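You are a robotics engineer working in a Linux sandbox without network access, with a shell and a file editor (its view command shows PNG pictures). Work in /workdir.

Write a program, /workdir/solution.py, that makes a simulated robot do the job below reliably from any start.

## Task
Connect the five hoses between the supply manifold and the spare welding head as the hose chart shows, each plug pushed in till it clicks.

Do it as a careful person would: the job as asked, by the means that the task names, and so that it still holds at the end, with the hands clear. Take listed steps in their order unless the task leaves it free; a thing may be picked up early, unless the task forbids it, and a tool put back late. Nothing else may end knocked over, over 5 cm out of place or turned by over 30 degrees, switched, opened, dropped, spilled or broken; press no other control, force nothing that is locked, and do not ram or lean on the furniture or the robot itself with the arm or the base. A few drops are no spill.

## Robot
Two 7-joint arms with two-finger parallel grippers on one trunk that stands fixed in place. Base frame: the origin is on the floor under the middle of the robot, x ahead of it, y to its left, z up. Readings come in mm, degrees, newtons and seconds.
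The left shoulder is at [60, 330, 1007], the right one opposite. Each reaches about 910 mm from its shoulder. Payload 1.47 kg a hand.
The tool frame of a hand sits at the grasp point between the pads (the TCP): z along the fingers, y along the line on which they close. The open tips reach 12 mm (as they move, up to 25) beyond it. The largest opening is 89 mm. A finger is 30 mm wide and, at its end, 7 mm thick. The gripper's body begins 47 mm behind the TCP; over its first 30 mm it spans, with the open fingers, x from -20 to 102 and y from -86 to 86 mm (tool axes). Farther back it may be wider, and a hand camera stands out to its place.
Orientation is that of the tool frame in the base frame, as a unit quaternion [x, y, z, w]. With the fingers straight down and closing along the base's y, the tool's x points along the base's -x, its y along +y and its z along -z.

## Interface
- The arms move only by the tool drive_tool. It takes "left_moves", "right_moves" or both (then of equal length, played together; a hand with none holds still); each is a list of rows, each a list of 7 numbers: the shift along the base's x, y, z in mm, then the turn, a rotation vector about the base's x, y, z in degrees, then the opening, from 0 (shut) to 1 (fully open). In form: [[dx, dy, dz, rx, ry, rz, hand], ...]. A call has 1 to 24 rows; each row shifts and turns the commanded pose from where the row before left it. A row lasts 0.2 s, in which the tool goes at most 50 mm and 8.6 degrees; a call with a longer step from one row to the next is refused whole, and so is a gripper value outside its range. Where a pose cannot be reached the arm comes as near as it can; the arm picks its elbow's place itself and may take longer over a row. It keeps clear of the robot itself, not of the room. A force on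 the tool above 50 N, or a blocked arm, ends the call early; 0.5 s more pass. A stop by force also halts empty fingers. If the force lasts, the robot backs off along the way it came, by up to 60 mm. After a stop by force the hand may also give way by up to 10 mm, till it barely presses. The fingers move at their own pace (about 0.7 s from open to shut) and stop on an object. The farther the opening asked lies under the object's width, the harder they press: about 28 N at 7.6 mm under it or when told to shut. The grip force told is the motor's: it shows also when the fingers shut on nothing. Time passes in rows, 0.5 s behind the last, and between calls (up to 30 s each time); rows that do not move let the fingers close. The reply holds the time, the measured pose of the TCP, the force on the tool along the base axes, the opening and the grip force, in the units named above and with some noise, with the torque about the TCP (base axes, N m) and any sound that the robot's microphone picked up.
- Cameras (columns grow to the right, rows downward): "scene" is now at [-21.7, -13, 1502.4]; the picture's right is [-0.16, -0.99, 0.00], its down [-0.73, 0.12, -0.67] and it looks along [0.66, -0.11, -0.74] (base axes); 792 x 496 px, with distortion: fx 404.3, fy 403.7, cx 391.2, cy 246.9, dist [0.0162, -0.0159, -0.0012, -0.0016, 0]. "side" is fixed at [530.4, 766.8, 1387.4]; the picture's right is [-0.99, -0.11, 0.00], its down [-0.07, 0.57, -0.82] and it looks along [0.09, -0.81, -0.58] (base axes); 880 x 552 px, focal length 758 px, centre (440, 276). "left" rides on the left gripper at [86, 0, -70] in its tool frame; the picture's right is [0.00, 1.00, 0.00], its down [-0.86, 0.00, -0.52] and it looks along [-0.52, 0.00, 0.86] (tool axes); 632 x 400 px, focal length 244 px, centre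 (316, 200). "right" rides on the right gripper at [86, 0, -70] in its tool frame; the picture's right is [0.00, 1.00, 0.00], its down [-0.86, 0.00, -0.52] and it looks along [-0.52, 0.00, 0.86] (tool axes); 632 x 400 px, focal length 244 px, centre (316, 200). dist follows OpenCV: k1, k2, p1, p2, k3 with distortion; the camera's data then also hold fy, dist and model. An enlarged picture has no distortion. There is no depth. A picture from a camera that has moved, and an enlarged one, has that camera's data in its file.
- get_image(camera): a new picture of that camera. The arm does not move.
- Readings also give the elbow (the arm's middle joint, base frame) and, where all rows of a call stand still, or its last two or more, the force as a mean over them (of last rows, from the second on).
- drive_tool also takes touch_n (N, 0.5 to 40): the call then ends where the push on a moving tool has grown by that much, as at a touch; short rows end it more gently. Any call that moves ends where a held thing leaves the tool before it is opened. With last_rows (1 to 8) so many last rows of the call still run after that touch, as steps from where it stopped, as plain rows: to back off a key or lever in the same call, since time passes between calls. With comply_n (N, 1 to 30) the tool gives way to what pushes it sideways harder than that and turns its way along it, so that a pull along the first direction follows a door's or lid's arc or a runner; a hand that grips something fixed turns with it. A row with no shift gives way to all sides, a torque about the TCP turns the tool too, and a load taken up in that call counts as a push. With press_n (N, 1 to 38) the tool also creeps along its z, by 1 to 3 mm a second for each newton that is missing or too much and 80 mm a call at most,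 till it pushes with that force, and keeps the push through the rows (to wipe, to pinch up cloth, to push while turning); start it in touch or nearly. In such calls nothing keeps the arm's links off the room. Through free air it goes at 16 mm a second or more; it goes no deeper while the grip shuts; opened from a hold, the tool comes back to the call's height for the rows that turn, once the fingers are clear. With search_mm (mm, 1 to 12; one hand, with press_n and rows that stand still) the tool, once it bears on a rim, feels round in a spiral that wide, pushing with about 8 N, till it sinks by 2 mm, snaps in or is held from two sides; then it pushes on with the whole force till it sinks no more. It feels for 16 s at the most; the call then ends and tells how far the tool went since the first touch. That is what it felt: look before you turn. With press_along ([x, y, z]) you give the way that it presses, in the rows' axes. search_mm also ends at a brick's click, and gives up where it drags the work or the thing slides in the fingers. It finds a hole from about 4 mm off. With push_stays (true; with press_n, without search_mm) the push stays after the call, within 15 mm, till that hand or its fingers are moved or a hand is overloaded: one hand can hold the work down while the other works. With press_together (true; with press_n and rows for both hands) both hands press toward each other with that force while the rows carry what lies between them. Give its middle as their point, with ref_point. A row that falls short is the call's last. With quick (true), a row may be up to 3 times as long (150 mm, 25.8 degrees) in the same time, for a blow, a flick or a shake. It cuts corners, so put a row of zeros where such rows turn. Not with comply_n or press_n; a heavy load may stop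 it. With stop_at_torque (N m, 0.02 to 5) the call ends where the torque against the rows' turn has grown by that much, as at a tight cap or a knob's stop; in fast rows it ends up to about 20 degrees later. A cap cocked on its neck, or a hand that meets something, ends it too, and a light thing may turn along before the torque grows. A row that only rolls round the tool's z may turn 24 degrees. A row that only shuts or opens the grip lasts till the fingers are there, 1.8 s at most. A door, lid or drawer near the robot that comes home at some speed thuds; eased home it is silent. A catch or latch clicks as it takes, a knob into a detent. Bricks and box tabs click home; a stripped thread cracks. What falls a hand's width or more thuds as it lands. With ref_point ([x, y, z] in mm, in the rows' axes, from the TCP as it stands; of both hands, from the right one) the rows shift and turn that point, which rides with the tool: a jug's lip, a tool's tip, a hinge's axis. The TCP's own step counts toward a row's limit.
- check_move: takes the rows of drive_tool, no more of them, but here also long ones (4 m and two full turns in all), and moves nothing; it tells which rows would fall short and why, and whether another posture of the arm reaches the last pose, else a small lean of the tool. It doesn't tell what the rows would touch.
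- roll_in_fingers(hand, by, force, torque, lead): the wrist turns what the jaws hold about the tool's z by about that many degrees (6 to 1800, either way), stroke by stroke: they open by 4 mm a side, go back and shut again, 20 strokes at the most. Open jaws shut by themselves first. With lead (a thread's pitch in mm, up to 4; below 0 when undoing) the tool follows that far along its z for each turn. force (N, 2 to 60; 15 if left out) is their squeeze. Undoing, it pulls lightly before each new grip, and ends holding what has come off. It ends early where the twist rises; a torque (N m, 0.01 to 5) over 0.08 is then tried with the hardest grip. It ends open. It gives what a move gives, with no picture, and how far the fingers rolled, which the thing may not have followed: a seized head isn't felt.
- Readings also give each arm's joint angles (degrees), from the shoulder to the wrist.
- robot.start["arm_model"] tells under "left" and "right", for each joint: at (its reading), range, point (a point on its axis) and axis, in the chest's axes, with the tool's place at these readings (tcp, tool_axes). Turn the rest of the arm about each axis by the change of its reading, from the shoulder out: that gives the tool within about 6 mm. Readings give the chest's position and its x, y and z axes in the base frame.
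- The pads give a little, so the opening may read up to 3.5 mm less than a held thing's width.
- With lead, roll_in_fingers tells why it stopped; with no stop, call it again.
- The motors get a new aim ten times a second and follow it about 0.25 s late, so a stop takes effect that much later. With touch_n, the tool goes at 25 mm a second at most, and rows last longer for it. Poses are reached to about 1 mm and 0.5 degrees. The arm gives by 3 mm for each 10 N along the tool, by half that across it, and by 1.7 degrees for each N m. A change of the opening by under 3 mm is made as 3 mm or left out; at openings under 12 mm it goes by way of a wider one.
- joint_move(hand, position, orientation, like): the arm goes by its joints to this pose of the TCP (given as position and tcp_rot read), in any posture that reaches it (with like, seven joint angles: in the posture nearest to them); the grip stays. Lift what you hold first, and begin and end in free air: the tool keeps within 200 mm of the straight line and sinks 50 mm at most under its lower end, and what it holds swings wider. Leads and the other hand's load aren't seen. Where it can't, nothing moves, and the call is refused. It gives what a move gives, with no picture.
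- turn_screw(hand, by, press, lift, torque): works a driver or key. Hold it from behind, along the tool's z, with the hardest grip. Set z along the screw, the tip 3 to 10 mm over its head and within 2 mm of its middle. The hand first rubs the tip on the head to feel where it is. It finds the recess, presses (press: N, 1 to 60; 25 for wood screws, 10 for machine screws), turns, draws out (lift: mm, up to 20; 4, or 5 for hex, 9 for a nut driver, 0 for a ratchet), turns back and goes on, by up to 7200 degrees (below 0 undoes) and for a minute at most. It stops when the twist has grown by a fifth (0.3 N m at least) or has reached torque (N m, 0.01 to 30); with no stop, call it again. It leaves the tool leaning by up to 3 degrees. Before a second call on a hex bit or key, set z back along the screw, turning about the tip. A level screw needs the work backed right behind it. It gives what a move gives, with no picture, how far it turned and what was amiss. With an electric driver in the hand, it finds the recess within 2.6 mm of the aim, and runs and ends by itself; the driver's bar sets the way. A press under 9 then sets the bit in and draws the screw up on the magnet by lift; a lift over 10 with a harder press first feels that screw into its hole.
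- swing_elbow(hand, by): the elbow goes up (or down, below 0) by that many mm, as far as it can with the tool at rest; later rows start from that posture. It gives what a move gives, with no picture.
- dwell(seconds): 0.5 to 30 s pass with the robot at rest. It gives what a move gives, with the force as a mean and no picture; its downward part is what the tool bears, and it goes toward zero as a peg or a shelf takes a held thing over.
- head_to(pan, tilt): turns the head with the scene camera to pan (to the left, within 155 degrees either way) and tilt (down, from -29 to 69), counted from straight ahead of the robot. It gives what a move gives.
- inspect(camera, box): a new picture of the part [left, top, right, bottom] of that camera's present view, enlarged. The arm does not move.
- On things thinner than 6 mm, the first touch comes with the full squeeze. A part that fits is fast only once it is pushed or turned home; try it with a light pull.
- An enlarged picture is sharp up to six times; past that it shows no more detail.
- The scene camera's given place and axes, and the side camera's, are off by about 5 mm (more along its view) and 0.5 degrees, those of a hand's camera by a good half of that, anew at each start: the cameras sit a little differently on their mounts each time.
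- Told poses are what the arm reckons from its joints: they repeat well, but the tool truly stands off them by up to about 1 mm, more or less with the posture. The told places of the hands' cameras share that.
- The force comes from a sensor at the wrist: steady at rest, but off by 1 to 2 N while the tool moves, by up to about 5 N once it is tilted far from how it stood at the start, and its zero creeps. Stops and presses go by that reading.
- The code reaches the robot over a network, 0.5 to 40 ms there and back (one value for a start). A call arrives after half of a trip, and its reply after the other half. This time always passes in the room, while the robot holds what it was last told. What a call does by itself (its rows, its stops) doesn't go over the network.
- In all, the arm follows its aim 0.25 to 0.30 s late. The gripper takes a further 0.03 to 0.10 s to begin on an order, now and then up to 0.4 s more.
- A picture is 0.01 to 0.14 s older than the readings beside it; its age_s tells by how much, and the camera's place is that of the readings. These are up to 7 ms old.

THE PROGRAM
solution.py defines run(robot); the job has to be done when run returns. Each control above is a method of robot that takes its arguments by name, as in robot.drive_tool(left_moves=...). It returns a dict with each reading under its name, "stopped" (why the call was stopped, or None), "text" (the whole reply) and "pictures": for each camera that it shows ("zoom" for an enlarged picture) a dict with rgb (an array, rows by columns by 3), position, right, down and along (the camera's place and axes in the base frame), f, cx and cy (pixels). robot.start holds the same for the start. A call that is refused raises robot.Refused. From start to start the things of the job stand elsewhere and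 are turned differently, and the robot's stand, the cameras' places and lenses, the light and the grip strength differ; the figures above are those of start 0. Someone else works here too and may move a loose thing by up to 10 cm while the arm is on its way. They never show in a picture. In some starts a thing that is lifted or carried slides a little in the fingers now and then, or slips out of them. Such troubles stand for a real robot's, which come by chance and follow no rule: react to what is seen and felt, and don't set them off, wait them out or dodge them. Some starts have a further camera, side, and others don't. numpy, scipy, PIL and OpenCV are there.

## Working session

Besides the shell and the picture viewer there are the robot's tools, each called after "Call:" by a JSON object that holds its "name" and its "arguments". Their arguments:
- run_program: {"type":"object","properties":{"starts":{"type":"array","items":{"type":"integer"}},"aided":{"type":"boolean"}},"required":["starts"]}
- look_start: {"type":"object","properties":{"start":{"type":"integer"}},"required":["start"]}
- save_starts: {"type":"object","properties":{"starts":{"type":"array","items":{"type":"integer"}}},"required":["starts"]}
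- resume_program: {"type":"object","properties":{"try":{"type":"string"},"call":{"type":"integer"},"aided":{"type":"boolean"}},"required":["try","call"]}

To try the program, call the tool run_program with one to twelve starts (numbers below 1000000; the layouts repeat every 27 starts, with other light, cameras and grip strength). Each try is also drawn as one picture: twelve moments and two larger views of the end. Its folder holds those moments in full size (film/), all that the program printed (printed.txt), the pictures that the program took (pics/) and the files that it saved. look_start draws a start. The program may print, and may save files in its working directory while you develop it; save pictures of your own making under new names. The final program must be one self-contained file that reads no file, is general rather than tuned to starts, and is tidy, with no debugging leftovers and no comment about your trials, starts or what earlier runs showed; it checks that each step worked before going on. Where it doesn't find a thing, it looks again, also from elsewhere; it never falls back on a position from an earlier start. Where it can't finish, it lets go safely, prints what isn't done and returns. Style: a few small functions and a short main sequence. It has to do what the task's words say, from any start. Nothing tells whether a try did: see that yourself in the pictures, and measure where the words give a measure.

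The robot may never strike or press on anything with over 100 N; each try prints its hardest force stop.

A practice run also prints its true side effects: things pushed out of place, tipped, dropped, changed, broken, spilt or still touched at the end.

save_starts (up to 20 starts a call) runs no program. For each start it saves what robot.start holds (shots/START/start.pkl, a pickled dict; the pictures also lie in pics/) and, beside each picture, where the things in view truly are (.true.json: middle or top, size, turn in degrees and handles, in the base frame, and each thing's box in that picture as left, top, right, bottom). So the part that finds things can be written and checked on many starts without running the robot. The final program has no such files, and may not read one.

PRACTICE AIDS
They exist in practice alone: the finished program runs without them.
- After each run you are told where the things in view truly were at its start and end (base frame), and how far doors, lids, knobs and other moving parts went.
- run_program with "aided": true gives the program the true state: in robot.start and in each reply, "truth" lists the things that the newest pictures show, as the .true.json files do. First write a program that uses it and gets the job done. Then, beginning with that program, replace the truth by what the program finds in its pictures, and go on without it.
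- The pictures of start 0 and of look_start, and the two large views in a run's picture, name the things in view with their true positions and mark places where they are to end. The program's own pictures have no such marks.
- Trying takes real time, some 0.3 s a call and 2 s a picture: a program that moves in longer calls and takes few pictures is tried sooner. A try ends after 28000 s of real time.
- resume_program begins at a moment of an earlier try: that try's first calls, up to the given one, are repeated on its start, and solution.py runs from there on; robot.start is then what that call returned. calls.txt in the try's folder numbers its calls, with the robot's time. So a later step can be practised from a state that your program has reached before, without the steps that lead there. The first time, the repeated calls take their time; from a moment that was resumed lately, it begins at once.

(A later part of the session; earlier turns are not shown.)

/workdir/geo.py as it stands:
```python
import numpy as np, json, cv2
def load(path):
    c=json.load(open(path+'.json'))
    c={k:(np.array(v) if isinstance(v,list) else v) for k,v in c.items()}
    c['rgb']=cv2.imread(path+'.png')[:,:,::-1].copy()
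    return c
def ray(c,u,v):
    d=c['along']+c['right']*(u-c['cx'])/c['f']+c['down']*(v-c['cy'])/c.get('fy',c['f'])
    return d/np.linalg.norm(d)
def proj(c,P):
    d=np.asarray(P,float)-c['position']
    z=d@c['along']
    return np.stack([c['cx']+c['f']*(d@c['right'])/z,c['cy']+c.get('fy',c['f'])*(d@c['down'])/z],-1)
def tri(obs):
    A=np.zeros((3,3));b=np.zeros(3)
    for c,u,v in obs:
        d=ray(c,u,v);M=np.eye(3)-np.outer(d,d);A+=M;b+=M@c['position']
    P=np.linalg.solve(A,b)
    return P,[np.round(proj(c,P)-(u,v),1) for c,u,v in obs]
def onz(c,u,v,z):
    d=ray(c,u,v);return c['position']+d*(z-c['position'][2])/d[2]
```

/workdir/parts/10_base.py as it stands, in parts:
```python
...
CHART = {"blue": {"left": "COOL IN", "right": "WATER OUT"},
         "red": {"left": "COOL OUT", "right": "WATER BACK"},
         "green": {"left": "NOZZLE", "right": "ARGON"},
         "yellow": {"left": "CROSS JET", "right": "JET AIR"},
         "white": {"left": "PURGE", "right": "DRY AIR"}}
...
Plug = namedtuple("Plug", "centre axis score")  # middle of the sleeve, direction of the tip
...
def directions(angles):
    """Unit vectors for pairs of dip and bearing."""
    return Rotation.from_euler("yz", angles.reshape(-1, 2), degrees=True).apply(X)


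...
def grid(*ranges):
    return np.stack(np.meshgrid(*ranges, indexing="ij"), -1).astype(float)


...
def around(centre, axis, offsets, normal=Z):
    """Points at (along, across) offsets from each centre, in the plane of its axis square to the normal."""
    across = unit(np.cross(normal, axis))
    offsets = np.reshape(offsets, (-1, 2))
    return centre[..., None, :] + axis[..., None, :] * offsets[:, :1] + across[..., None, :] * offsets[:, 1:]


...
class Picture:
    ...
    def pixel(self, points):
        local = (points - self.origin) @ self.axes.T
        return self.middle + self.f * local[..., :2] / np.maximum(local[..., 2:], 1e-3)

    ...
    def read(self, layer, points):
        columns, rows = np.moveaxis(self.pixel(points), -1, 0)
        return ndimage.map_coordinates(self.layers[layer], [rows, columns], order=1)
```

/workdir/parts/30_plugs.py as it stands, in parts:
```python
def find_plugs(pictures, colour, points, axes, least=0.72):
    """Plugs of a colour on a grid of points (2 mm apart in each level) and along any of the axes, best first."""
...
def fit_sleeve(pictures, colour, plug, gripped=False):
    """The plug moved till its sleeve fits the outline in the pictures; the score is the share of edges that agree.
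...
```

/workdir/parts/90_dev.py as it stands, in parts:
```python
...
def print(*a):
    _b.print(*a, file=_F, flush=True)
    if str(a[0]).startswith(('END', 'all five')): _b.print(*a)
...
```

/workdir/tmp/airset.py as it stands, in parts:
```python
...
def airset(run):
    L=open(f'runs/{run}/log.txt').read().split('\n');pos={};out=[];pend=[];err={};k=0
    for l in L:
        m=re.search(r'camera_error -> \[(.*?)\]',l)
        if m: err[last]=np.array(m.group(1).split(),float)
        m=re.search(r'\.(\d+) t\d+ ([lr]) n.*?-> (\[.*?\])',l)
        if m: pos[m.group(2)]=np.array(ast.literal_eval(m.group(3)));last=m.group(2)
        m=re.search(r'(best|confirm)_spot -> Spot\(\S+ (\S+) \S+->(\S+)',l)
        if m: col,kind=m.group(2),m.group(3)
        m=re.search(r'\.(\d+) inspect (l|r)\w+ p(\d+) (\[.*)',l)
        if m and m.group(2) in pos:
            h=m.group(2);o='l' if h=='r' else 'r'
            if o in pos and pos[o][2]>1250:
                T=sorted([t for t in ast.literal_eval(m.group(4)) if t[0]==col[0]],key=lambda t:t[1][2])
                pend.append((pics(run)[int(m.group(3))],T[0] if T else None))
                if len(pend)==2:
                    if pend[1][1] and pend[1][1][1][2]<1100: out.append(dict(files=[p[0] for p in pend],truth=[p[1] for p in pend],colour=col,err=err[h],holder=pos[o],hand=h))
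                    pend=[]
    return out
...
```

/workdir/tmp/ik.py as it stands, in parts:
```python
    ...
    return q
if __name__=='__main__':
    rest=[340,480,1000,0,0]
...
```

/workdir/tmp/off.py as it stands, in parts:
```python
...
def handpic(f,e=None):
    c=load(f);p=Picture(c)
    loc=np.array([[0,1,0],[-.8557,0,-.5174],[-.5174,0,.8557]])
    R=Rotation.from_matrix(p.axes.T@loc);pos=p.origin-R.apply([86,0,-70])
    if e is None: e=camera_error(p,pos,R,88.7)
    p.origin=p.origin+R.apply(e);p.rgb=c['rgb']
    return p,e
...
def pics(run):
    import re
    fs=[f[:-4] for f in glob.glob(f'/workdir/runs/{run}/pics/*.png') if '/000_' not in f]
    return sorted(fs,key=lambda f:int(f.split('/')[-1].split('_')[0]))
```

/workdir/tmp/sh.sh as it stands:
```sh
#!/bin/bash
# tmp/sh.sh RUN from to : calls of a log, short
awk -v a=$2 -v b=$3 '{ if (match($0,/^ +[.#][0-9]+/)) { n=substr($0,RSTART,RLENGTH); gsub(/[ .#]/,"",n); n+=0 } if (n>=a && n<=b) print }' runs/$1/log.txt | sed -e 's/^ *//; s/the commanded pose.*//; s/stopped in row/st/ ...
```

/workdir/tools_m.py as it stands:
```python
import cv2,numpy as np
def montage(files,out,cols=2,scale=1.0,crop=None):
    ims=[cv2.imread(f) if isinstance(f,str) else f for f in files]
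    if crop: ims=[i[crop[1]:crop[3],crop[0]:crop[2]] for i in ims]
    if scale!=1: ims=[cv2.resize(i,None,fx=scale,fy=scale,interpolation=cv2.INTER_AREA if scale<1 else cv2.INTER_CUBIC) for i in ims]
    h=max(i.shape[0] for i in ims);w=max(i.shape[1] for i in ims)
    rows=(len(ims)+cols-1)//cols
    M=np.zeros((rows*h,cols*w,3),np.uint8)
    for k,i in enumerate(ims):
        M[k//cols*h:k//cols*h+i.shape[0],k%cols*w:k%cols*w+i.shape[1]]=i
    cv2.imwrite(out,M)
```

View /workdir/tmp/a.png

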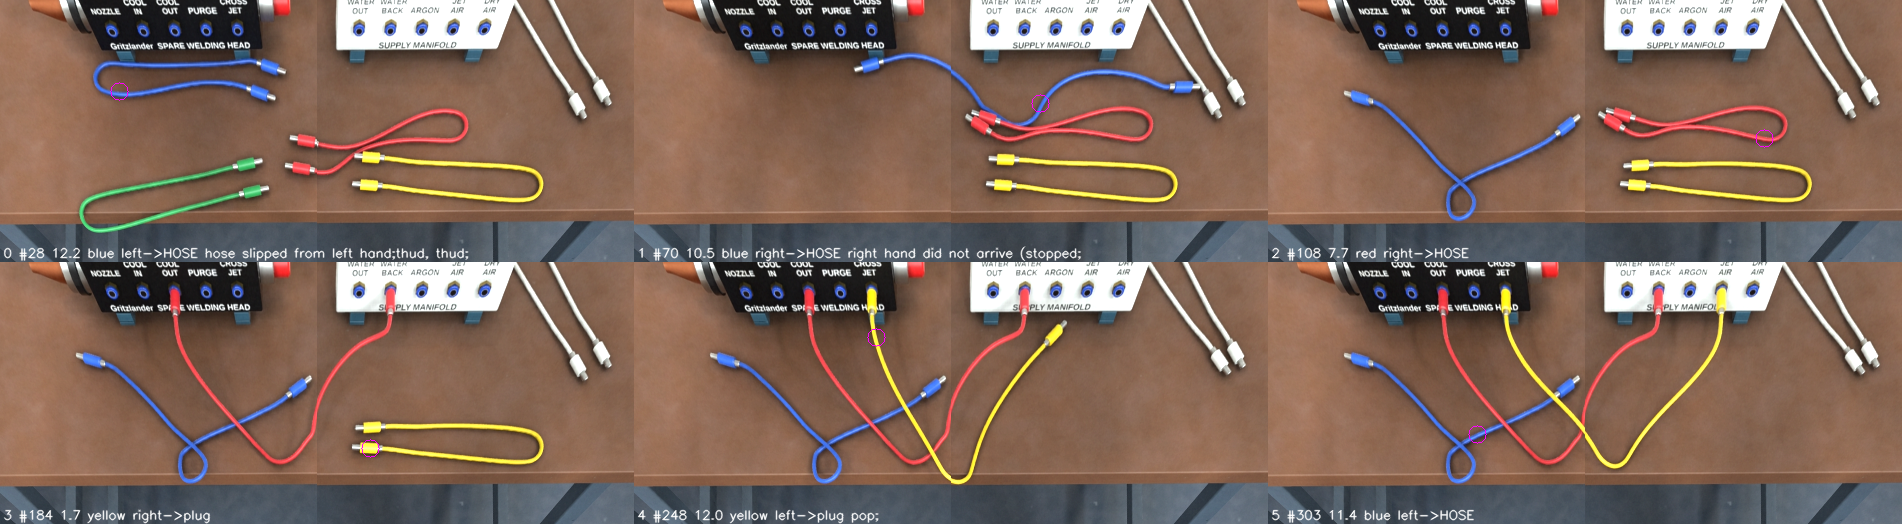

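```bash
cd /workdir && tmp/sh.sh 032_start29 296 326 | cut -c1-180 | grep -v "joint_move" | sed -e "s/,('[byrg]',[^)]*)//g"; echo; tmp/sh.sh 032_start53 325 352 q| cut -c1-200 | sed -e "s/('[byrg]',[^)]*),*//g"
```

```text
.296 t813 r n12 d[-269.3 -379.5 28. ] -> [340.6,-479.9,998.8] F[0.3,0.2,-0.3] gap88.9 
.297 t823 l n24 d[ 0.7 -23.9 235.9] T7 -> [608.4,76.1,1114.8] F[0.3,0,-0.3] gap13.3 
.298 t833 l n24 d[ 0.7 -23.9 235.9] T7 -> [608.7,52.2,1351] F[0.5,0,-0.2] gap13.3 
.299 t838 l n12 d[ 0.3 -12. 118. ] T7 -> [608.1,40.4,1468.5] F[0.2,-0.4,0.2] gap13 
.300 dwell None [('w',[594,35,894],5),('w',[627,20,1471],174)]
.301 t846 r n15 d[ 87.4 380.3 260.4] -> [428.2,-98.5,1260.4] F[0.9,0.1,-1.1] gap88.9 
.302 inspect right p65 [('w',[594,35,894],5),('w',[627,21,1471],174)]
.303 t849 r n7 d[198.4 -73.3 -98.1] -> [625.4,-171.2,1162.2] F[2.6,-1.8,-1] gap88.9 
.304 inspect right p66 [('w',[594,35,894],5),('w',[627,20,1471],174)]
#304 t849 fit_sleeve -> Plug([595. 35.7 899.7] yaw169.4 pitch-84.9 0.88) ERR [ 0.5 0.8 -0.3] tilt 5
.305 t852 r n7 d[-159.4 128.2 -61.8] -> [466.5,-44.1,1100.6] F[1,-0.3,-1.1] gap88.9 
.306 inspect right p67 [('w',[594,35,894],5),('w',[627,20,1471],174)]
.307 t854 r n7 d[147. -50.2 -50.6] -> [613.5,-93.5,1051.6] F[2.8,-1.6,-0.9] gap88.9 
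.308 inspect right p68 [('w',[594,35,894],5),('w',[627,20,1471],174)]
#308 t854 fit_sleeve -> Plug([596. 35.8 900.1] yaw151.4 pitch-85 1.00) ERR [1.5 1. 0.1] tilt 5
.309 t856 r n4 d[ -32.3 33.1 -126.3] -> [581.2,-60.3,924.1] F[3,-2.7,-0.2] gap45.4 
.310 t860 r n8 d[ 12.4 77.6 -13.2] T7 -> [593.7,17,911] F[2.8,-3,-0.4] gap45.4 
.311 t861 r n1 d[0. 0. 0.] -> [593.7,17,911.1] F[2.8,-3.2,-0.3] gap14 
.312 t872 l n24 d[ -13.7 61.7 -231.1] T7 -> [594,102.3,1237.9] F[-0.1,0,0.7] gap11.9 
.312 t872 r n24 d[ -3.8 -128.2 34.9] T7 -> [589.4,-110.9,946.9] F[1.2,-0.7,-0.5] gap14 
.313 t882 l n24 d[ -13.7 61.7 -231.1] T7 -> [579.1,164.8,1006.9] F[0.2,0.2,0.3] gap11.9 
.313 t882 r n24 d[ -3.8 -128.2 34.9] T7 -> [584.1,-237.7,983.5] F[0.3,0.5,-0.6] gap14 
.314 t883 l n3 d[ -1.7 7.7 -28.9] T7 -> [577.3,172.3,978.7] F[0.4,-0.1,0.7] gap11.9 
.314 t883 r n3 d[ -0.5 -16. 4.4] T7 -> [583.6,-253.5,987.9] F[0.5,0.4,-1] gap14 
.315 t890 l n16 d[ 76.7 -1.2 -131.3] T7 -> [654.5,170.8,847.7] F[0.1,-0.1,0.5] gap11.9 
.315 t890 r n16 d[ 77. -1.7 -132.7] T7 -> [660.1,-255,854.3] F[0.2,0.4,-0.7] gap14 
.316 t892 l n5 d[ 4.5 0.3 -40.3] T7 -> [658.7,171.6,807.1] F[0.3,0.3,0.3] gap0 ['st 5 (left hand): the held thing left the tool; 
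.316 t892 r n5 d[ 5.5 -0.2 -39.1] T7 -> [666.3,-255.1,815.5] F[0.1,0.3,-0.5] gap14 ['st 5 (left hand): the held thing left the tool; 
#316 t892 RAISE the left hand did not arrive (st 5 (left hand): the held t
setback: the left hand did not arrive (st 5 (left hand): the held thing left the tool; 
.317 t893 l n1 d[0. 0. 0.] -> [658.7,171.6,807.1] F[0.1,0.3,0.6] gap24.8 
.318 t897 l n10 d[-46.8 -0.5 76.9] T7 -> [611.3,171.5,883.6] F[0.3,0.3,0.5] gap24.8 
.319 t898 l n1 d[ 0. 0. 16.4] -> [611,171.5,900.2] F[0.2,-0.1,0.3] gap24.8 
.320 t901 l n11 d[-271. 308.5 99.8] -> [340,479.4,1000.4] F[0.1,0.5,0.2] gap88.9 
.321 t902 r n3 d[-26.3 0. 0. ] T7 -> [639.8,-254.6,815.3] F[0.5,0.5,-0.6] gap14 
.322 t908 r n17 d[ 0.2 -125.4 64.7] T7 -> [640,-380.7,880] F[0.3,0.4,-0.6] gap14 
.323 t913 r n10 d[ 0. 0.7 -95. ] T7 -> [639.3,-379.7,785.1] F[0.3,0.2,-0.5] gap14 
.324 t914 r n1 d[0. 0. 0.] -> [639.3,-379.7,785.1] F[0.4,0.3,-0.2] gap24.5 
.325 t918 r n9 d[-0. 0.5 90. ] T7 -> [640,-378.6,875.6] F[0.2,0.2,-0.4] gap24.5 
.326 t919 r n1 d[ 0. 0. 24.4] -> [639.7,-379,899.6] F[0.4,0.1,-0.3] gap24.5 

.325 inspect left p70 [('w',[628,-21,1474],153),('w',[618,-71,906],5)]
.326 t920 l n7 d[147. 50.7 -48.4] -> [633.3,60,1076.8] F[-0.9,-0.6,-0.6] gap88.7 q[-28,20,47,97,45,52,90] 
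.327 inspect left p71 [('w',[628,-22,1474],153),('w',[620,-68,906],5)]
#327 t920 fit_sleeve -> Plug([616.9 -73.2 920. ] yaw-11 pitch-84.6 0.83) ERR [-2.5 -5.3 8.1] tilt 5
.328 t922 l n7 d[-145.4 -54.5 43.9] -> [487.7,5.3,1121.3] F[-0.4,-0.3,-0.3] gap88.7 q[-9,8,47,87,2,79,137] 
.329 inspect left p72 [('w',[628,-22,1474],153),('w',[619,-69,906],5)]
.330 t924 l n7 d[147.7 51.4 -51. ] -> [636.2,57,1070.2] F[-0.6,-0.4,-0.3] gap88.7 q[-28,21,47,98,45,51,90] 
.331 inspect left p73 [('w',[628,-21,1474],153),('w',[619,-69,906],5)]
#331 t924 fit_sleeve -> Plug([616.5 -69.6 920.7] yaw-20.2 pitch-85.6 0.94) ERR [-2.1 -0.7 8.8] tilt 5
.332 t926 l n4 d[ -38.2 -30.7 -125.3] -> [597.2,25.7,944.4] F[-0.5,-0.6,0] gap44.4 q[-38,41,59,114,79,42,38] 
.333 t930 l n8 d[ 15.3 -76.9 -13. ] T7 -> [612.6,-50.9,930.9] F[-0.7,-0.5,-0.1] gap44.4 q[-25,48,57,105,82,34,35] 
.334 t931 l n1 d[0. 0. 0.] -> [612.6,-50.9,930.9] F[-0.6,-0.5,0.1] gap13.9 q[-25,48,57,105,82,34,35] 
.335 t942 l n24 d[-11.6 100.7 24.7] T7 -> [600.7,50,956.2] F[-0.6,-0.5,-0.8] gap13.9 q[-7,42,32,72,17,81,70] 
.335 t942 r n24 d[ -10.4 -97.6 -217. ] T7 -> [601.2,-140.3,1254.1] F[-0.7,0.8,-0.3] gap13.9 q[32,-11,-12,102,3,42,-8] 
.336 t952 l n24 d[-11.6 100.7 24.7] T7 -> [588.5,151.1,979.8] F[0.1,-0.1,-0.8] gap13.9 q[-7,16,30,97,-11,66,36] 
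.336 t952 r n24 d[ -10.4 -97.6 -217. ] T7 -> [591.7,-239,1037.7] F[-0.1,0.6,-0.2] gap13.9 q[24,-2,-14,113,-3,51,7] 
.337 t954 l n5 d[-2.4 21. 5.1] T7 -> [585.6,172.5,984.8] F[0.2,-0.2,-0.5] gap13.9 q[-11,7,31,110,-9,53,24] 
.337 t954 r n5 d[ -2.2 -20.3 -45.2] T7 -> [589.5,-259.4,993.4] F[-0.3,0.4,0.3] gap13.9 q[22,3,-15,113,-1,52,8] 
.338 t961 l n16 d[ 76.3 -0.5 -129.3] T7 -> [662.4,171,855.6] F[0.3,0.1,-0.3] gap13.9 q[-7,31,26,100,-24,42,32] 
.338 t961 r n16 d[ 73.6 2.2 -133. ] T7 -> [663.2,-258,860.2] F[-0.3,0.2,-0.1] gap13.9 q[20,26,-15,106,8,37,2] 
.339 t963 l n5 d[ 4.5 1. -40.1] T7 -> [667.5,172.2,815.6] F[0.2,0.1,-0.2] gap13.9 q[-5,36,24,100,-27,38,34] 
.339 t963 r n5 d[ 4.9 0.8 -39.8] T7 -> [667.7,-256,820] F[0.3,0.5,0.2] gap13.9 q[20,30,-14,106,9,33,2] 
.340 inspect left p74 [('w',[683,-255,798],92),('w',[693,173,798],90)]
#340 t963 fit_sleeve -> Plug([682. 172.5 791.1] yaw0.2 pitch0.3 0.38) ERR [-5. -0.5 -6.9] tilt 90
#340 t963 recheck_plug -> Plug([ 6.8 -0. 20.5] yaw-0 pitch11.9 0.94) 
.341 t964 l n3 d[13.4 -0.1 -0.1] -> [680.3,172.1,815.7] F[-0.7,-0.5,-0.3] gap13.9 q[-5,38,23,96,-27,39,33] 
.342 t966 l n3 d[ 4.6 -0. -0.2] -> [682.8,171.5,815.7] F[-6.3,-0.4,2.5] gap13.9 q[-4,38,23,96,-27,40,32] 
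.343 t968 l n14 d[14. 0.1 0. ] T9 -> [687.6,171.7,815.8] F[-0.6,-1.8,-0.7] gap13.9 q[-4,39,23,94,-26,41,32] ['st 8 (left hand): TOUCH; 
.344 t985 l n2 d[0. 0. 0.] P12 -> [688.5,169.1,814.9] F[-10.3,5.8,6.9] gap13.9 q[1,40,19,91,-29,44,35] ['the left tool went since the first touch: [1,-2.6,-1]']
.345 t986 l n5 d[-20. -0.1 0. ] -> [670.8,163.7,811.8] F[0.6,0.2,-0.2] gap13.9 q[1,37,19,96,-29,41,36] 
#345 t986 RAISE the left hand did not arrive (out of reach)
setback: the left hand did not arrive (out of reach)
.346 t988 l n4 d[-30.8 0. 0. ] T7 -> [639.7,164.4,812.1] F[0.6,0,-0.4] gap13.9 q[0,32,20,105,-29,38,38] 
.347 t990 r n3 d[-27.7 0. 0. ] T7 -> [640.3,-256.6,820.4] F[-0.1,0.2,-0.1] gap13.9 q[21,26,-14,113,8,30,3] 
.348 t995 l n17 d[ 0.3 25.6 67.9] T7 -> [640.1,189.8,880] F[0.1,0.1,-0.8] gap13.9 q[6,29,9,92,-6,59,97] 
.348 t995 r n17 d[-0.3 66.6 59.6] T7 -> [639.1,-190,879.4] F[-0.2,0.4,0.1] gap13.9 q[36,32,-28,92,16,60,83] 
.349 t999 l n10 d[ -0.1 0.2 -95. ] T7 -> [639.3,189.6,785.4] F[-0.3,-0.1,1.7] gap13.9 q[6,37,10,96,-8,47,98] 
.349 t999 r n10 d[ 0.9 0. -94.4] T7 -> [641.1,-191.4,787.5] F[0.1,0,4.8] gap13.9 q[34,40,-24,95,20,49,81] 
.350 t1000 l n1 d[0. 0. 0.] -> [639.3,189.6,785.1] F[-0.5,-0.1,-0.1] gap24.8 q[6,37,10,96,-8,47,98] 
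.351 t1005 l n9 d[-0.1 0.4 90. ] T7 -> [639.3,189.9,875.5] F[0.2,0,-0.7] gap24.5 q[5,29,10,93,-6,58,97] 
.352 t1005 l n1 d[ 0. 0. 24.5] -> [638.7,190.2,898.7] F[-0.1,0.2,-0.5] gap24.5 q[5,28,10,91,-5,61,97] 
```

```bash
cd /workdir && cat > tmp/push2.py <<'E'
import sys,re,glob,ast
import numpy as np
np.set_printoptions(precision=1,suppress=True)
for pat in sys.argv[1].split(','):
  for run in sorted(glob.glob('runs/%s_start*'%pat),key=lambda r:int(r.split('start')[1])):
    L=open(run+'/log.txt').read().split('\n');st=None
    for i,l in enumerate(L):
        m=re.search(r'best_spot -> Spot\(\S+ (\w+)',l)
        if m: col=m[1][0]
        if 'recheck_plug' in l:
            m=re.search(r'ERR \[(.*?)\] tilt (\d+)',L[i-1]);h=re.search(r'Plug\(\[(.*?)\].*pitch(\S+) (\S+)\)',l)
            st=dict(E=m[1].split() if m else '',t=m[2] if m else '',H=h[1].split(),p=h[2],s=h[3],ev=[],pic=re.search(r' p\d+',L[i-2])[0]);k=0
        m=re.search(r'\.(\d+) t\d+ ([lr]) n\d+ d\[.*?\] (T9 |P12 |P29 |P25 |P1 |)-> (\[.*?\]) F(\[.*?\]) gap(\S+)',l)
        if m and st is not None:
            p=np.array(ast.literal_eval(m[4]));F=np.array(ast.literal_eval(m[5]));k+=1;h=m[2]
            if k==2: p0=p
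            if m[3] and m[3]!='P1 ': st['ev'].append('%s(%s)'%(m[3].strip()[:2],','.join('%.0f'%v for v in p-p0-[2,0,0])))
        if 'push_home' in l and st:
            ok='True' in l
            if not ok or (len(sys.argv)>2 and np.random.rand()<float(sys.argv[2])): print(run.split('start')[1],re.search(r'#\d+',l)[0],st['pic'],col+h,'OK ' if ok else 'NO ', 'E',','.join(st['E']),'t',st['t'],'H',','.join(st['H']),'p',st['p'],st['s'],' '.join(st['ev']))
            st=None
E
python3 tmp/push2.py 031,032 0.03
```

```text
2 #262  p60 rl OK  E -0.8,-0.2,-1.6 t 89 H 5.4,-0.4,21.9 p 12.0 1.00 T9(6,-1,1) P2(14,-1,0)
16 #364  p73 wr NO  E -1.3,-1.1,-3.2 t 93 H -1.2,-0.1,22. p 13.9 0.79 T9(3,-1,0) P1(10,-1,2) P2(14,-2,3) P2(15,-1,4) P2(12,-2,1) P2(16,-1,4) P2(11,-1,-1) P2(14,-1,2)
19 #316  p69 bl OK  E -0.9,0.3,-2.2 t 90 H 7.7,-0.1,22.4 p 11.9 1.00 T9(6,-0,-1) P2(14,0,0)
21 #220  p45 br OK  E -1.3,0.9,-1.1 t 88 H 4.7,-0.6,22.3 p 11.9 1.00 T9(1,0,0) P1(8,1,2) P2(15,1,2)
22 #164  p37 yl NO  E 3.6,0.5,-2.9 t 121 H 6.8,-0.2,19.2 p 29.7 0.62 T9(5,-1,-0) P2(10,-1,-6) P2(13,-1,-6) P2(18,-2,-7) P2(21,-2,-2) P2(18,-3,-9) P2(20,-3,-6)
22 #395  p82 wr NO  E 7.8,-0.2,-11. t 88 H 8.6,-0.2,29.8 p 8.9 0.79 T9(11,-0,-1) P2(13,-0,-1) P2(15,0,0) P2(14,-0,-4) P2(18,-0,1) P2(18,-0,-9) P2(21,-1,-6)
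30 #127  p35 bl OK  E 1.,0.5,1.3 t 90 H 5.9,-0.4,16.3 p 40.2 0.62 T9(2,0,0) P1(9,1,1) P2(15,1,1) P2(15,1,1)
30 #293  p62 yr NO  E -1.,0.4,-3.2 t 93 H 7.1,0.2,20.8 p 11.9 1.00 T9(-1,0,0) P1(7,-0,6) P2(8,0,6) P2(9,0,8) P2(7,0,4) P2(10,0,11) P2(7,0,2) P2(9,0,6)
33 #240  p50 yr NO  E -0.3,-0.7,-4.6 t 104 H 5.9,0.1,24.7 p 25.2 0.58 T9(1,-1,-0) P1(9,-3,4) P2(15,-2,-0) P2(19,-2,-1) P2(19,-2,-4) P2(23,-1,0) P2(19,-2,-6) P2(21,-2,-3)
33 #381  p81 bl OK  E -0.2,-1.4,-0.3 t 90 H 5.7,0.1,16.7 p 17.8 0.96 T9(7,1,0) P2(16,1,1) P2(16,1,0)
34 #200  p42 gl OK  E -0.8,-1.1,-0.6 t 89 H 5.5,0.3,23.8 p 12.7 1.00 T9(6,1,0) P2(19,0,0) P2(19,0,0)
36 #224  p48 rr OK  E -1.5,0.2,-2.9 t 89 H 6.3,0.4,22.6 p 12.0 1.00 T9(2,-0,1) P1(10,-0,3) P2(12,0,4) P2(16,0,3) P2(18,0,0) P2(19,0,1)
36 #358  p75 wl NO  E 7.5,-0.2,-7.7 t 91 H 7.2,-0.1,24.1 p 11.8 0.75 T9(8,-0,-1) P2(9,-0,-0) P2(10,-0,2) P2(9,-1,-4) P2(12,-0,2) P2(10,-0,-8) P2(12,-0,-4)
36 #373  p76 wr NO  E -1.7,0.2,-3.4 t 91 H -0.,0.3,20.4 p 11.1 0.92 T9(2,0,2) P1(10,0,3) P2(13,1,3) P2(15,0,4) P2(12,0,2) P2(16,0,5) P2(10,0,0) P2(13,0,3)
37 #342  p67 wr NO  E -0.2,-0.4,-1.7 t 90 H 6.5,-0.2,23.5 p 11.6 1.00 T9(2,0,0) P1(10,0,2) P2(16,0,4) P2(20,0,5) P2(20,-0,3) P2(23,0,6) P2(18,0,2) P2(21,0,5)
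38 #162  p37 yl NO  E -0.5,-0.2,1. t 82 H 8.6,-0.5,24. p 11.7 1.00 T9(1,-1,-0) P1(12,2,-4) P2(23,-1,2) P2(24,-1,4) P2(21,-1,1) P2(26,-1,4) P2(20,-1,-1) P2(23,-2,2)
39 #302  p63 gr OK  E -0.7,0.9,-1.9 t 89 H 6.2,-0.1,19.1 p 12.2 1.00 T9(7,0,0) P2(15,1,1) P2(15,1,1)
39 #374  p78 wl NO  E 1.,1.9,-0.7 t 93 H 1.3,-1.6,18. p 12.1 0.83 T9(9,1,0) P2(13,1,1) P2(15,1,2) P2(12,1,-0) P2(16,1,3) P2(11,1,-2) P2(14,1,1)
50 #294  p62 gr NO  E 7.8,-0.8,-10.3 t 100 H 8.2,0.9,22.5 p 11.9 0.67 T9(12,-0,-0) P2(20,0,-0) P2(20,1,1) P2(20,2,-2) P2(22,2,2) P2(19,2,-4) P2(21,2,-2)
```

```bash
cd /workdir && cat > tmp/airs.py <<'E'
# all close-look fits with truth: list of (run, colour, pic indexes, fit, err, truth)
import sys,re,ast;sys.path.insert(0,'/workdir/tmp')
from off import *
def cases(pats):
    out=[]
    for pat in pats:
      for run in sorted(glob.glob('runs/%s_start*'%pat),key=lambda r:int(r.split('start')[1])):
        L=open(run+'/log.txt').read().split('\n');fs=pics(run[5:]);P=[];E={}
        ce=[np.array(re.search(r'\[(.*?)\]',l)[1].split(),float) for l in L if 'camera_error ->' in l]
        for i,l in enumerate(L):
            m=re.search(r'best_spot -> Spot\(\S+ (\w+)',l)
            if m: col=m[1]
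            m=re.search(r'inspect (left|right) p(\d+) ?(.*)',l)
            if m: P.append(int(m[2]));hand=m[1]
            m=re.search(r'#(\d+) .*fit_sleeve -> Plug\(\[(.*?)\] yaw(\S+) pitch(\S+) (\S+)\) ERR \[(.*?)\] tilt (\S+)',l)
            if m:
                c=np.array(m[2].split(),float);ax=directions(np.array([-float(m[4]),float(m[3])]))[0];e=np.array(m[6].split(),float)
                kind='held' if 'recheck_plug' in L[i+1] else 'air' if c[2]>800 else 'table'
                nxt=' '.join(L[i+1:i+5])
                used=kind=='held' or (' n1 d[0. 0. 0.]' in ' '.join(L[i+1:i+6]) and 'inspect' not in nxt)
                out.append(dict(run=run[5:],call=int(m[1]),col=col,kind=kind,used=used,hand=hand,files=[fs[p] for p in (P[-1:] if kind=='held' else P[-2:])],
                    plug=Plug(c,ax,float(m[5])),err=e,true=c+6*ax-e,tilt=float(m[7]),ce=ce[0] if hand=='left' else ce[-1]))
    return out
def pictures(c): return [handpic(f,c['ce'])[0] for f in c['files']]
def crop(p,centre,plugs,half=45,size=300,layer=None):
    q=p.pixel(centre);r=half*p.f/np.linalg.norm(centre-p.origin);k=size/2/r
    M=np.array([[k,0,size/2-k*q[0]],[0,k,size/2-k*q[1]]])
    src=np.ascontiguousarray(np.asarray(p.rgb)[...,::-1]) if layer is None else np.repeat((p.layers[layer]*255).astype(np.uint8)[...,None],3,2)
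    im=cv2.warpAffine(src,M,(size,size),flags=cv2.INTER_LINEAR)
    for pl,col in plugs:
        Q=p.pixel(around(pl.centre,pl.axis,[(14,7),(-14,7),(-14,-7),(14,-7),(14,7),(14,0),(28,0)],p.origin-pl.centre))@M[:,:2].T+M[:,2]
        cv2.polylines(im,[(Q*16).astype(np.int32)],False,col,1,cv2.LINE_AA,4)
    return im
if __name__=='__main__':
    C=cases(['031','032'])
    A=[c for c in C if c['kind']=='air' and c['used']]
    for col in CHART:
        e=np.array([np.linalg.norm(c['err']) for c in A if c['col']==col]);print(col,len(e),np.sort(e)[::-1][:10].round(1))
    bad=[c for c in A if np.linalg.norm(c['err'])>4.5]
    ims=[]
    for c in bad[:9]:
        print(c['run'],c['call'],c['col'],c['err'],c['plug'].score)
        for p in pictures(c): ims.append(crop(p,c['true'],[(c['plug'],(255,0,255))]))
    montage(ims,'tmp/a.png',6)
E
python3 tmp/airs.py
```

```text
blue 46 [5.2 5.  4.9 4.6 4.  4.  3.9 3.7 3.1 2.9]
red 38 [5.  4.8 4.6 3.4 3.3 3.3 3.2 3.2 2.9 2.8]
green 40 [12.1  8.4  3.9  3.5  3.3  3.3  3.2  3.2  3.2  3.1]
yellow 37 [5.3 3.8 3.3 3.3 3.3 3.2 3.2 3.1 3.1 3.1]
white 28 [10.1  9.1  8.1  7.8  7.7  7.1  6.8  6.8  5.4  4.9]
031_start0 361 white [-0.2 -0.4 -7.1] 0.88
031_start1 282 white [ 0.3 -4.6 -2.8] 0.71
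031_start8 290 white [0.8 0.1 6.8] 0.88
031_start16 250 green [ -2.8 -11.2   3.5] 0.71
031_start19 437 white [ 0.5 -1.2  8. ] 0.81
031_start22 67 blue [ 0.6 -4.9  0.5] 0.98
031_start22 125 yellow [-0.1 -3.2 -4.2] 0.73
031_start22 236 red [ 1.9 -4.3  1.7] 0.94
031_start22 366 white [ 1.2 -4.1 -2.4] 0.81
```

View /workdir/tmp/a.png

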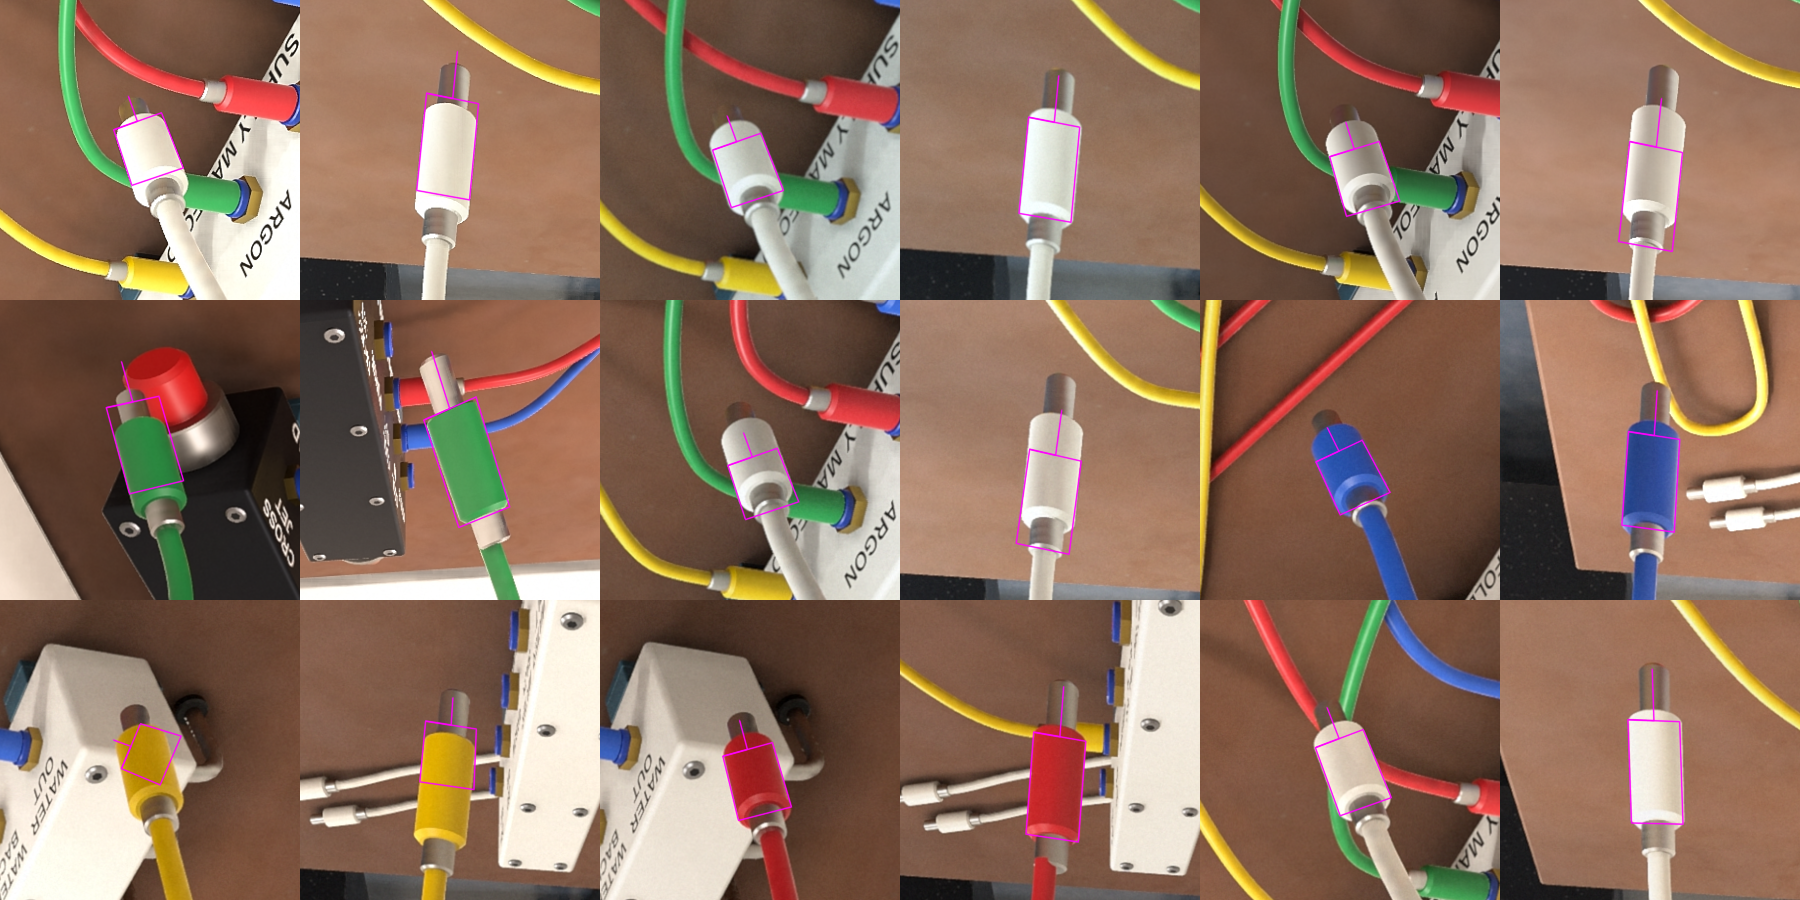

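```bash
cd /workdir && cat > tmp/t9.py <<'E'
from airs import *
from multiprocessing import Pool
import pickle,time
C=[c for c in cases(['031','032']) if c['kind']=='air' and c['used']]
axes = directions(grid(np.arange(-18, 91, 18), np.arange(0, 360, 30)))
def one(c):
    P=pictures(c);rng=np.random.default_rng(c['call'])
    centre=c['plug'].centre+rng.uniform(-3,3,3)
    space = centre + grid(*[np.arange(-24, 25, 2)] * 3)
    pl=find_plugs(P,c['col'],space,axes,least=0.55)
    if not pl: return None
    pl=pl[0];out=[]
    t=time.time()
    for ax in (pl.axis,-Z):
        for s in (0,-7,7):
            f=fit_sleeve(P,c['col'],pl._replace(centre=pl.centre+s*ax,axis=ax))
            out.append(f)
    g=[fit_sleeve(P,c['col'],f) for f in out]
    return pl,out,g,time.time()-t
R=Pool(2).map(one,C)
pickle.dump([(c['run'],c['call'],c['col'],c['true'],c['tilt'],[tuple(f) for f in r[1]],[tuple(f) for f in r[2]]) for c,r in zip(C,R) if r],open('tmp/t9.pkl','wb'))
def err(c,f): return np.linalg.norm(f.centre+6*f.axis-c['true']), abs(np.degrees(np.arccos(-f.axis[2]))-c['tilt'])
for name,pick in (('single',lambda r:r[1][0]),('twice',lambda r:r[2][0]),('3',lambda r:max(r[1][:3],key=lambda f:f.score)),('6',lambda r:max(r[1],key=lambda f:f.score)),('6x2',lambda r:max(r[2],key=lambda f:f.score))):
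    e=np.array([err(c,pick(r)) for c,r in zip(C,R) if r])
    print(name,len(e),np.sort(e[:,0])[::-1][:14].round(1),np.sort(e[:,1])[::-1][:8].round(0))
print(np.mean([r[3] for r in R if r]))
for c,r in zip(C,R):
    if r:
        f=max(r[1],key=lambda f:f.score)
        if err(c,f)[0]>4.5 or err(c,f)[1]>8 or f.score<0.85: print(c['run'],c['call'],c['col'],(f.centre+6*f.axis-c['true']).round(1),round(err(c,f)[1]),round(f.score,2))
E
cd tmp && cd .. && python3 tmp/t9.py
```

```text
single 189 [14.8 12.1 10.5  8.4  8.   7.6  7.2  6.3  5.4  5.2  5.   4.9  4.9  4.9] [27. 12. 10. 10.  9.  7.  5.  5.]
twice 189 [15.6 11.8  8.7  8.2  8.   6.4  5.4  5.3  5.2  5.   4.9  4.9  4.9  4.8] [29. 27. 11. 11.  8.  6.  6.  5.]
3 189 [12.1  9.8  9.4  9.4  9.3  8.7  8.   7.8  7.6  7.4  7.   6.7  6.6  5.8] [38. 21. 10.  9.  6.  5.  5.  4.]
6 189 [9.8 9.4 9.4 9.3 8.7 8.2 8.  7.8 7.7 7.4 7.2 7.1 7.  6.9] [38. 37. 34. 21. 17. 12.  6.  6.]
6x2 189 [12.7 12.  11.4 11.  10.3  9.9  9.5  9.4  9.2  9.1  8.2  8.1  6.8  6. ] [33. 33. 28. 18. 18.  8.  6.  5.]
0.15018213362920851
031_start0 61 blue [-2.8 -2.4  6. ] 21 0.85
031_start1 282 white [ 0.3 -4.6 -2.8] 0 0.71
031_start2 227 red [ 1.1 -0.9 -6.8] 1 0.83
031_start2 317 green [-1.4 -0.4 -7. ] 2 0.77
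031_start4 120 red [ 1.1 -1.  -9.7] 0 0.88
031_start4 218 blue [-1.4  7.4 -1.7] 37 0.71
031_start4 537 green [-1.3  0.6  1.2] 2 0.83
031_start13 262 green [ 1.2  0.6 -8.6] 3 0.92
031_start16 250 green [-1.4 -7.5 -2.8] 12 0.71
031_start19 377 green [1.2 0.3 0.3] 1 0.83
031_start21 102 red [ 2.2 -2.4 -1.1] 0 0.77
031_start22 67 blue [ 0.5 -4.8  0.5] 1 0.98
031_start22 236 red [ 1.9 -4.3  1.7] 0 0.94
031_start22 257 red [-1.6 -0.6 -9.2] 2 0.75
031_start22 366 white [ 1.2 -4.1 -2.4] 1 0.81
031_start22 422 white [-0.9 -1.1 -5.6] 0 0.98
032_start29 127 blue [-0.2  1.9 -0.3] 0 0.83
032_start29 287 white [ 0.3 -0.2 -9.4] 38 0.85
032_start30 90 blue [0.3 1.4 0.3] 17 0.81
032_start33 151 red [ 1.7 -2.3 -7.3] 5 0.79
032_start33 345 blue [-2.   4.3  1.1] 0 0.92
032_start33 366 blue [-0.7 -4.2 -3.2] 0 0.96
032_start34 123 yellow [ 2.5  1.5 -6.5] 34 0.83
032_start36 115 yellow [ 2.8 -2.1 -5.6] 1 0.98
032_start36 174 red [ 2.6 -3.6 -1.5] 0 0.9
032_start36 195 red [-0.4 -3.1 -1. ] 0 0.83
032_start38 277 blue [-1.4  1.9  1.2] 2 0.81
032_start38 359 green [-1.7  0.7 -9.2] 3 0.83
032_start39 200 red [-1.4 -3.7 -2.5] 0 0.94
032_start50 242 green [-1.4  6.5 -4.4] 2 0.77
032_start50 263 green [-0.9  1.1  1.9] 0 0.77
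032_start53 209 blue [-2.1 -1.2 -7.1] 2 0.77
```

```bash
cd /workdir && cat > tmp/t9.py <<'E'
from airs import *
from multiprocessing import Pool
import pickle,time
C=[c for c in cases(['031','032']) if c['kind']=='air' and c['used']]
axes = directions(grid(np.arange(-18, 91, 18), np.arange(0, 360, 30)))
def fill(P,col,centres,axis,along,across):
    return np.mean([p.read(col,around(centres,axis,grid(along,across),p.origin-centres)).mean(-1) for p in P],0)
def slide(P,col,pl):
    centres = pl.centre + np.arange(-14, 14.1, 0.5)[:, None] * pl.axis
    return pl._replace(centre=centres[fill(P,col,centres,pl.axis,np.arange(-18,19),[-5.6,5.6]).argmax()])
def region(P,col,pl):
    return fill(P,col,pl.centre,pl.axis,np.arange(-14,15,2),[-5.8,5.8])-0.5*fill(P,col,pl.centre,pl.axis,[-23,-20,20,23],[-5.8,5.8])-0.5*fill(P,col,pl.centre,pl.axis,np.arange(-16,17,4),[-8.5,8.5])
def one(c):
    P=pictures(c);rng=np.random.default_rng(c['call']);col=c['col']
    centre=c['plug'].centre+rng.uniform(-3,3,3)
    space = centre + grid(*[np.arange(-24, 25, 2)] * 3)
    pl=find_plugs(P,col,space,axes,least=0.55)
    if not pl: return None
    pl=pl[0];o={}
    o['single']=fit_sleeve(P,col,pl)
    o['slide,fit']=fit_sleeve(P,col,slide(P,col,pl))
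    o['fit,slide,fit']=fit_sleeve(P,col,slide(P,col,o['single']))
    z=pl._replace(axis=-Z)
    o['Z slide,fit']=fit_sleeve(P,col,slide(P,col,z))
    o['best sf']=max([o['slide,fit'],o['Z slide,fit']],key=lambda f:region(P,col,f))
    six=[fit_sleeve(P,col,pl._replace(centre=pl.centre+s*ax,axis=ax)) for ax in (pl.axis,-Z) for s in (0,-7,7)]
    o['3 region']=max(six[:3],key=lambda f:region(P,col,f))
    o['6 region']=max(six,key=lambda f:region(P,col,f))
    return o,region(P,col,o['6 region'])
R=Pool(2).map(one,C)
def err(c,f): return np.linalg.norm(f.centre+6*f.axis-c['true']), abs(np.degrees(np.arccos(-f.axis[2]))-c['tilt']), abs((f.centre+6*f.axis-c['true'])@f.axis)
for name in R[0][0]:
    e=np.array([err(c,r[0][name]) for c,r in zip(C,R) if r])
    print(name.ljust(14),np.sort(e[:,0])[::-1][:8].round(1),np.sort(e[:,1])[::-1][:5].round(0),np.sort(e[:,2])[::-1][:10].round(1))
for c,r in zip(C,R):
    if r:
        f=r[0]['6 region']
        if err(c,f)[0]>4.5 or err(c,f)[1]>8 or r[1]<0.7: print(c['run'],c['call'],c['col'],(f.centre+6*f.axis-c['true']).round(1),round(err(c,f)[1]),round(f.score,2),round(r[1],2))
E
python3 tmp/t9.py
```

```text
single         [14.8 12.1 10.5  8.4  8.   7.6  7.2  6.3] [27. 12. 10. 10.  9.] [13.8 10.4  8.3  7.2  6.   4.7  4.7  4.4  4.3  3.7]
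slide,fit      [9.9 9.6 8.  6.3 5.4 5.2 5.  5. ] [29. 28. 12.  9.  8.] [7.  6.  4.7 4.6 4.4 3.2 3.1 3.  3.  2.7]
fit,slide,fit  [12.2 11.9  7.9  5.4  5.3  5.2  5.   5. ] [37. 29. 11.  9.  6.] [9.7 5.4 4.6 4.4 3.5 3.5 3.2 3.  3.  2.8]
Z slide,fit    [18.4 13.8 12.5 11.9  9.5  8.6  8.4  5.6] [77. 32. 31. 22. 22.] [15.2 11.8  9.   7.1  6.5  5.7  4.5  4.4  3.7  3.1]
best sf        [13.8 12.5  8.   6.3  5.4  5.3  5.2  5. ] [12.  8.  7.  4.  3.] [9.  6.5 6.  4.7 4.5 4.4 3.7 3.2 3.1 3. ]
3 region       [12.1 11.4  8.   7.6  7.2  6.3  5.4  5.2] [34. 12. 10.  7.  5.] [9.1 7.3 7.  6.  4.8 4.4 3.7 3.7 3.2 3. ]
6 region       [13.7 11.4  8.   7.6  7.2  6.3  5.4  5.2] [12. 10.  7.  6.  4.] [9.2 7.3 7.1 7.  6.  4.8 4.4 3.7 3.7 3.2]
031_start1 282 white [ 0.3 -4.6 -2.8] 0 0.71 0.91
031_start8 159 red [ 2.1  1.3 -7.2] 3 0.85 0.86
031_start16 250 green [-5.1 -7.4 10.3] 3 0.67 0.78
031_start22 67 blue [ 0.5 -4.8  0.5] 1 0.98 0.88
031_start22 236 red [ 1.9 -4.3  1.7] 0 0.94 1.0
031_start22 366 white [ 1.2 -4.1 -2.4] 0 0.81 0.95
032_start29 110 blue [ 0.6 -2.3  3.6] 10 0.71 0.69
032_start29 287 white [0.3 9.9 5.7] 4 0.77 0.6
032_start30 90 blue [-0.2  0.7  1.3] 12 0.58 0.95
032_start30 111 blue [ 0.9 -2.2 -5.9] 1 0.94 0.73
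032_start33 345 blue [-2.   4.2  1.2] 0 0.92 0.86
032_start33 366 blue [-0.7 -4.1 -3.2] 0 0.94 0.97
032_start36 174 red [ 2.6 -3.6 -1.5] 0 0.9 1.0
032_start38 339 green [ 1.3  0.4 -7.1] 3 0.85 0.86
032_start39 200 red [-1.5 -3.5 -2.6] 1 0.81 0.9
032_start50 242 green [-1.4  6.5 -4.4] 2 0.77 0.76
```

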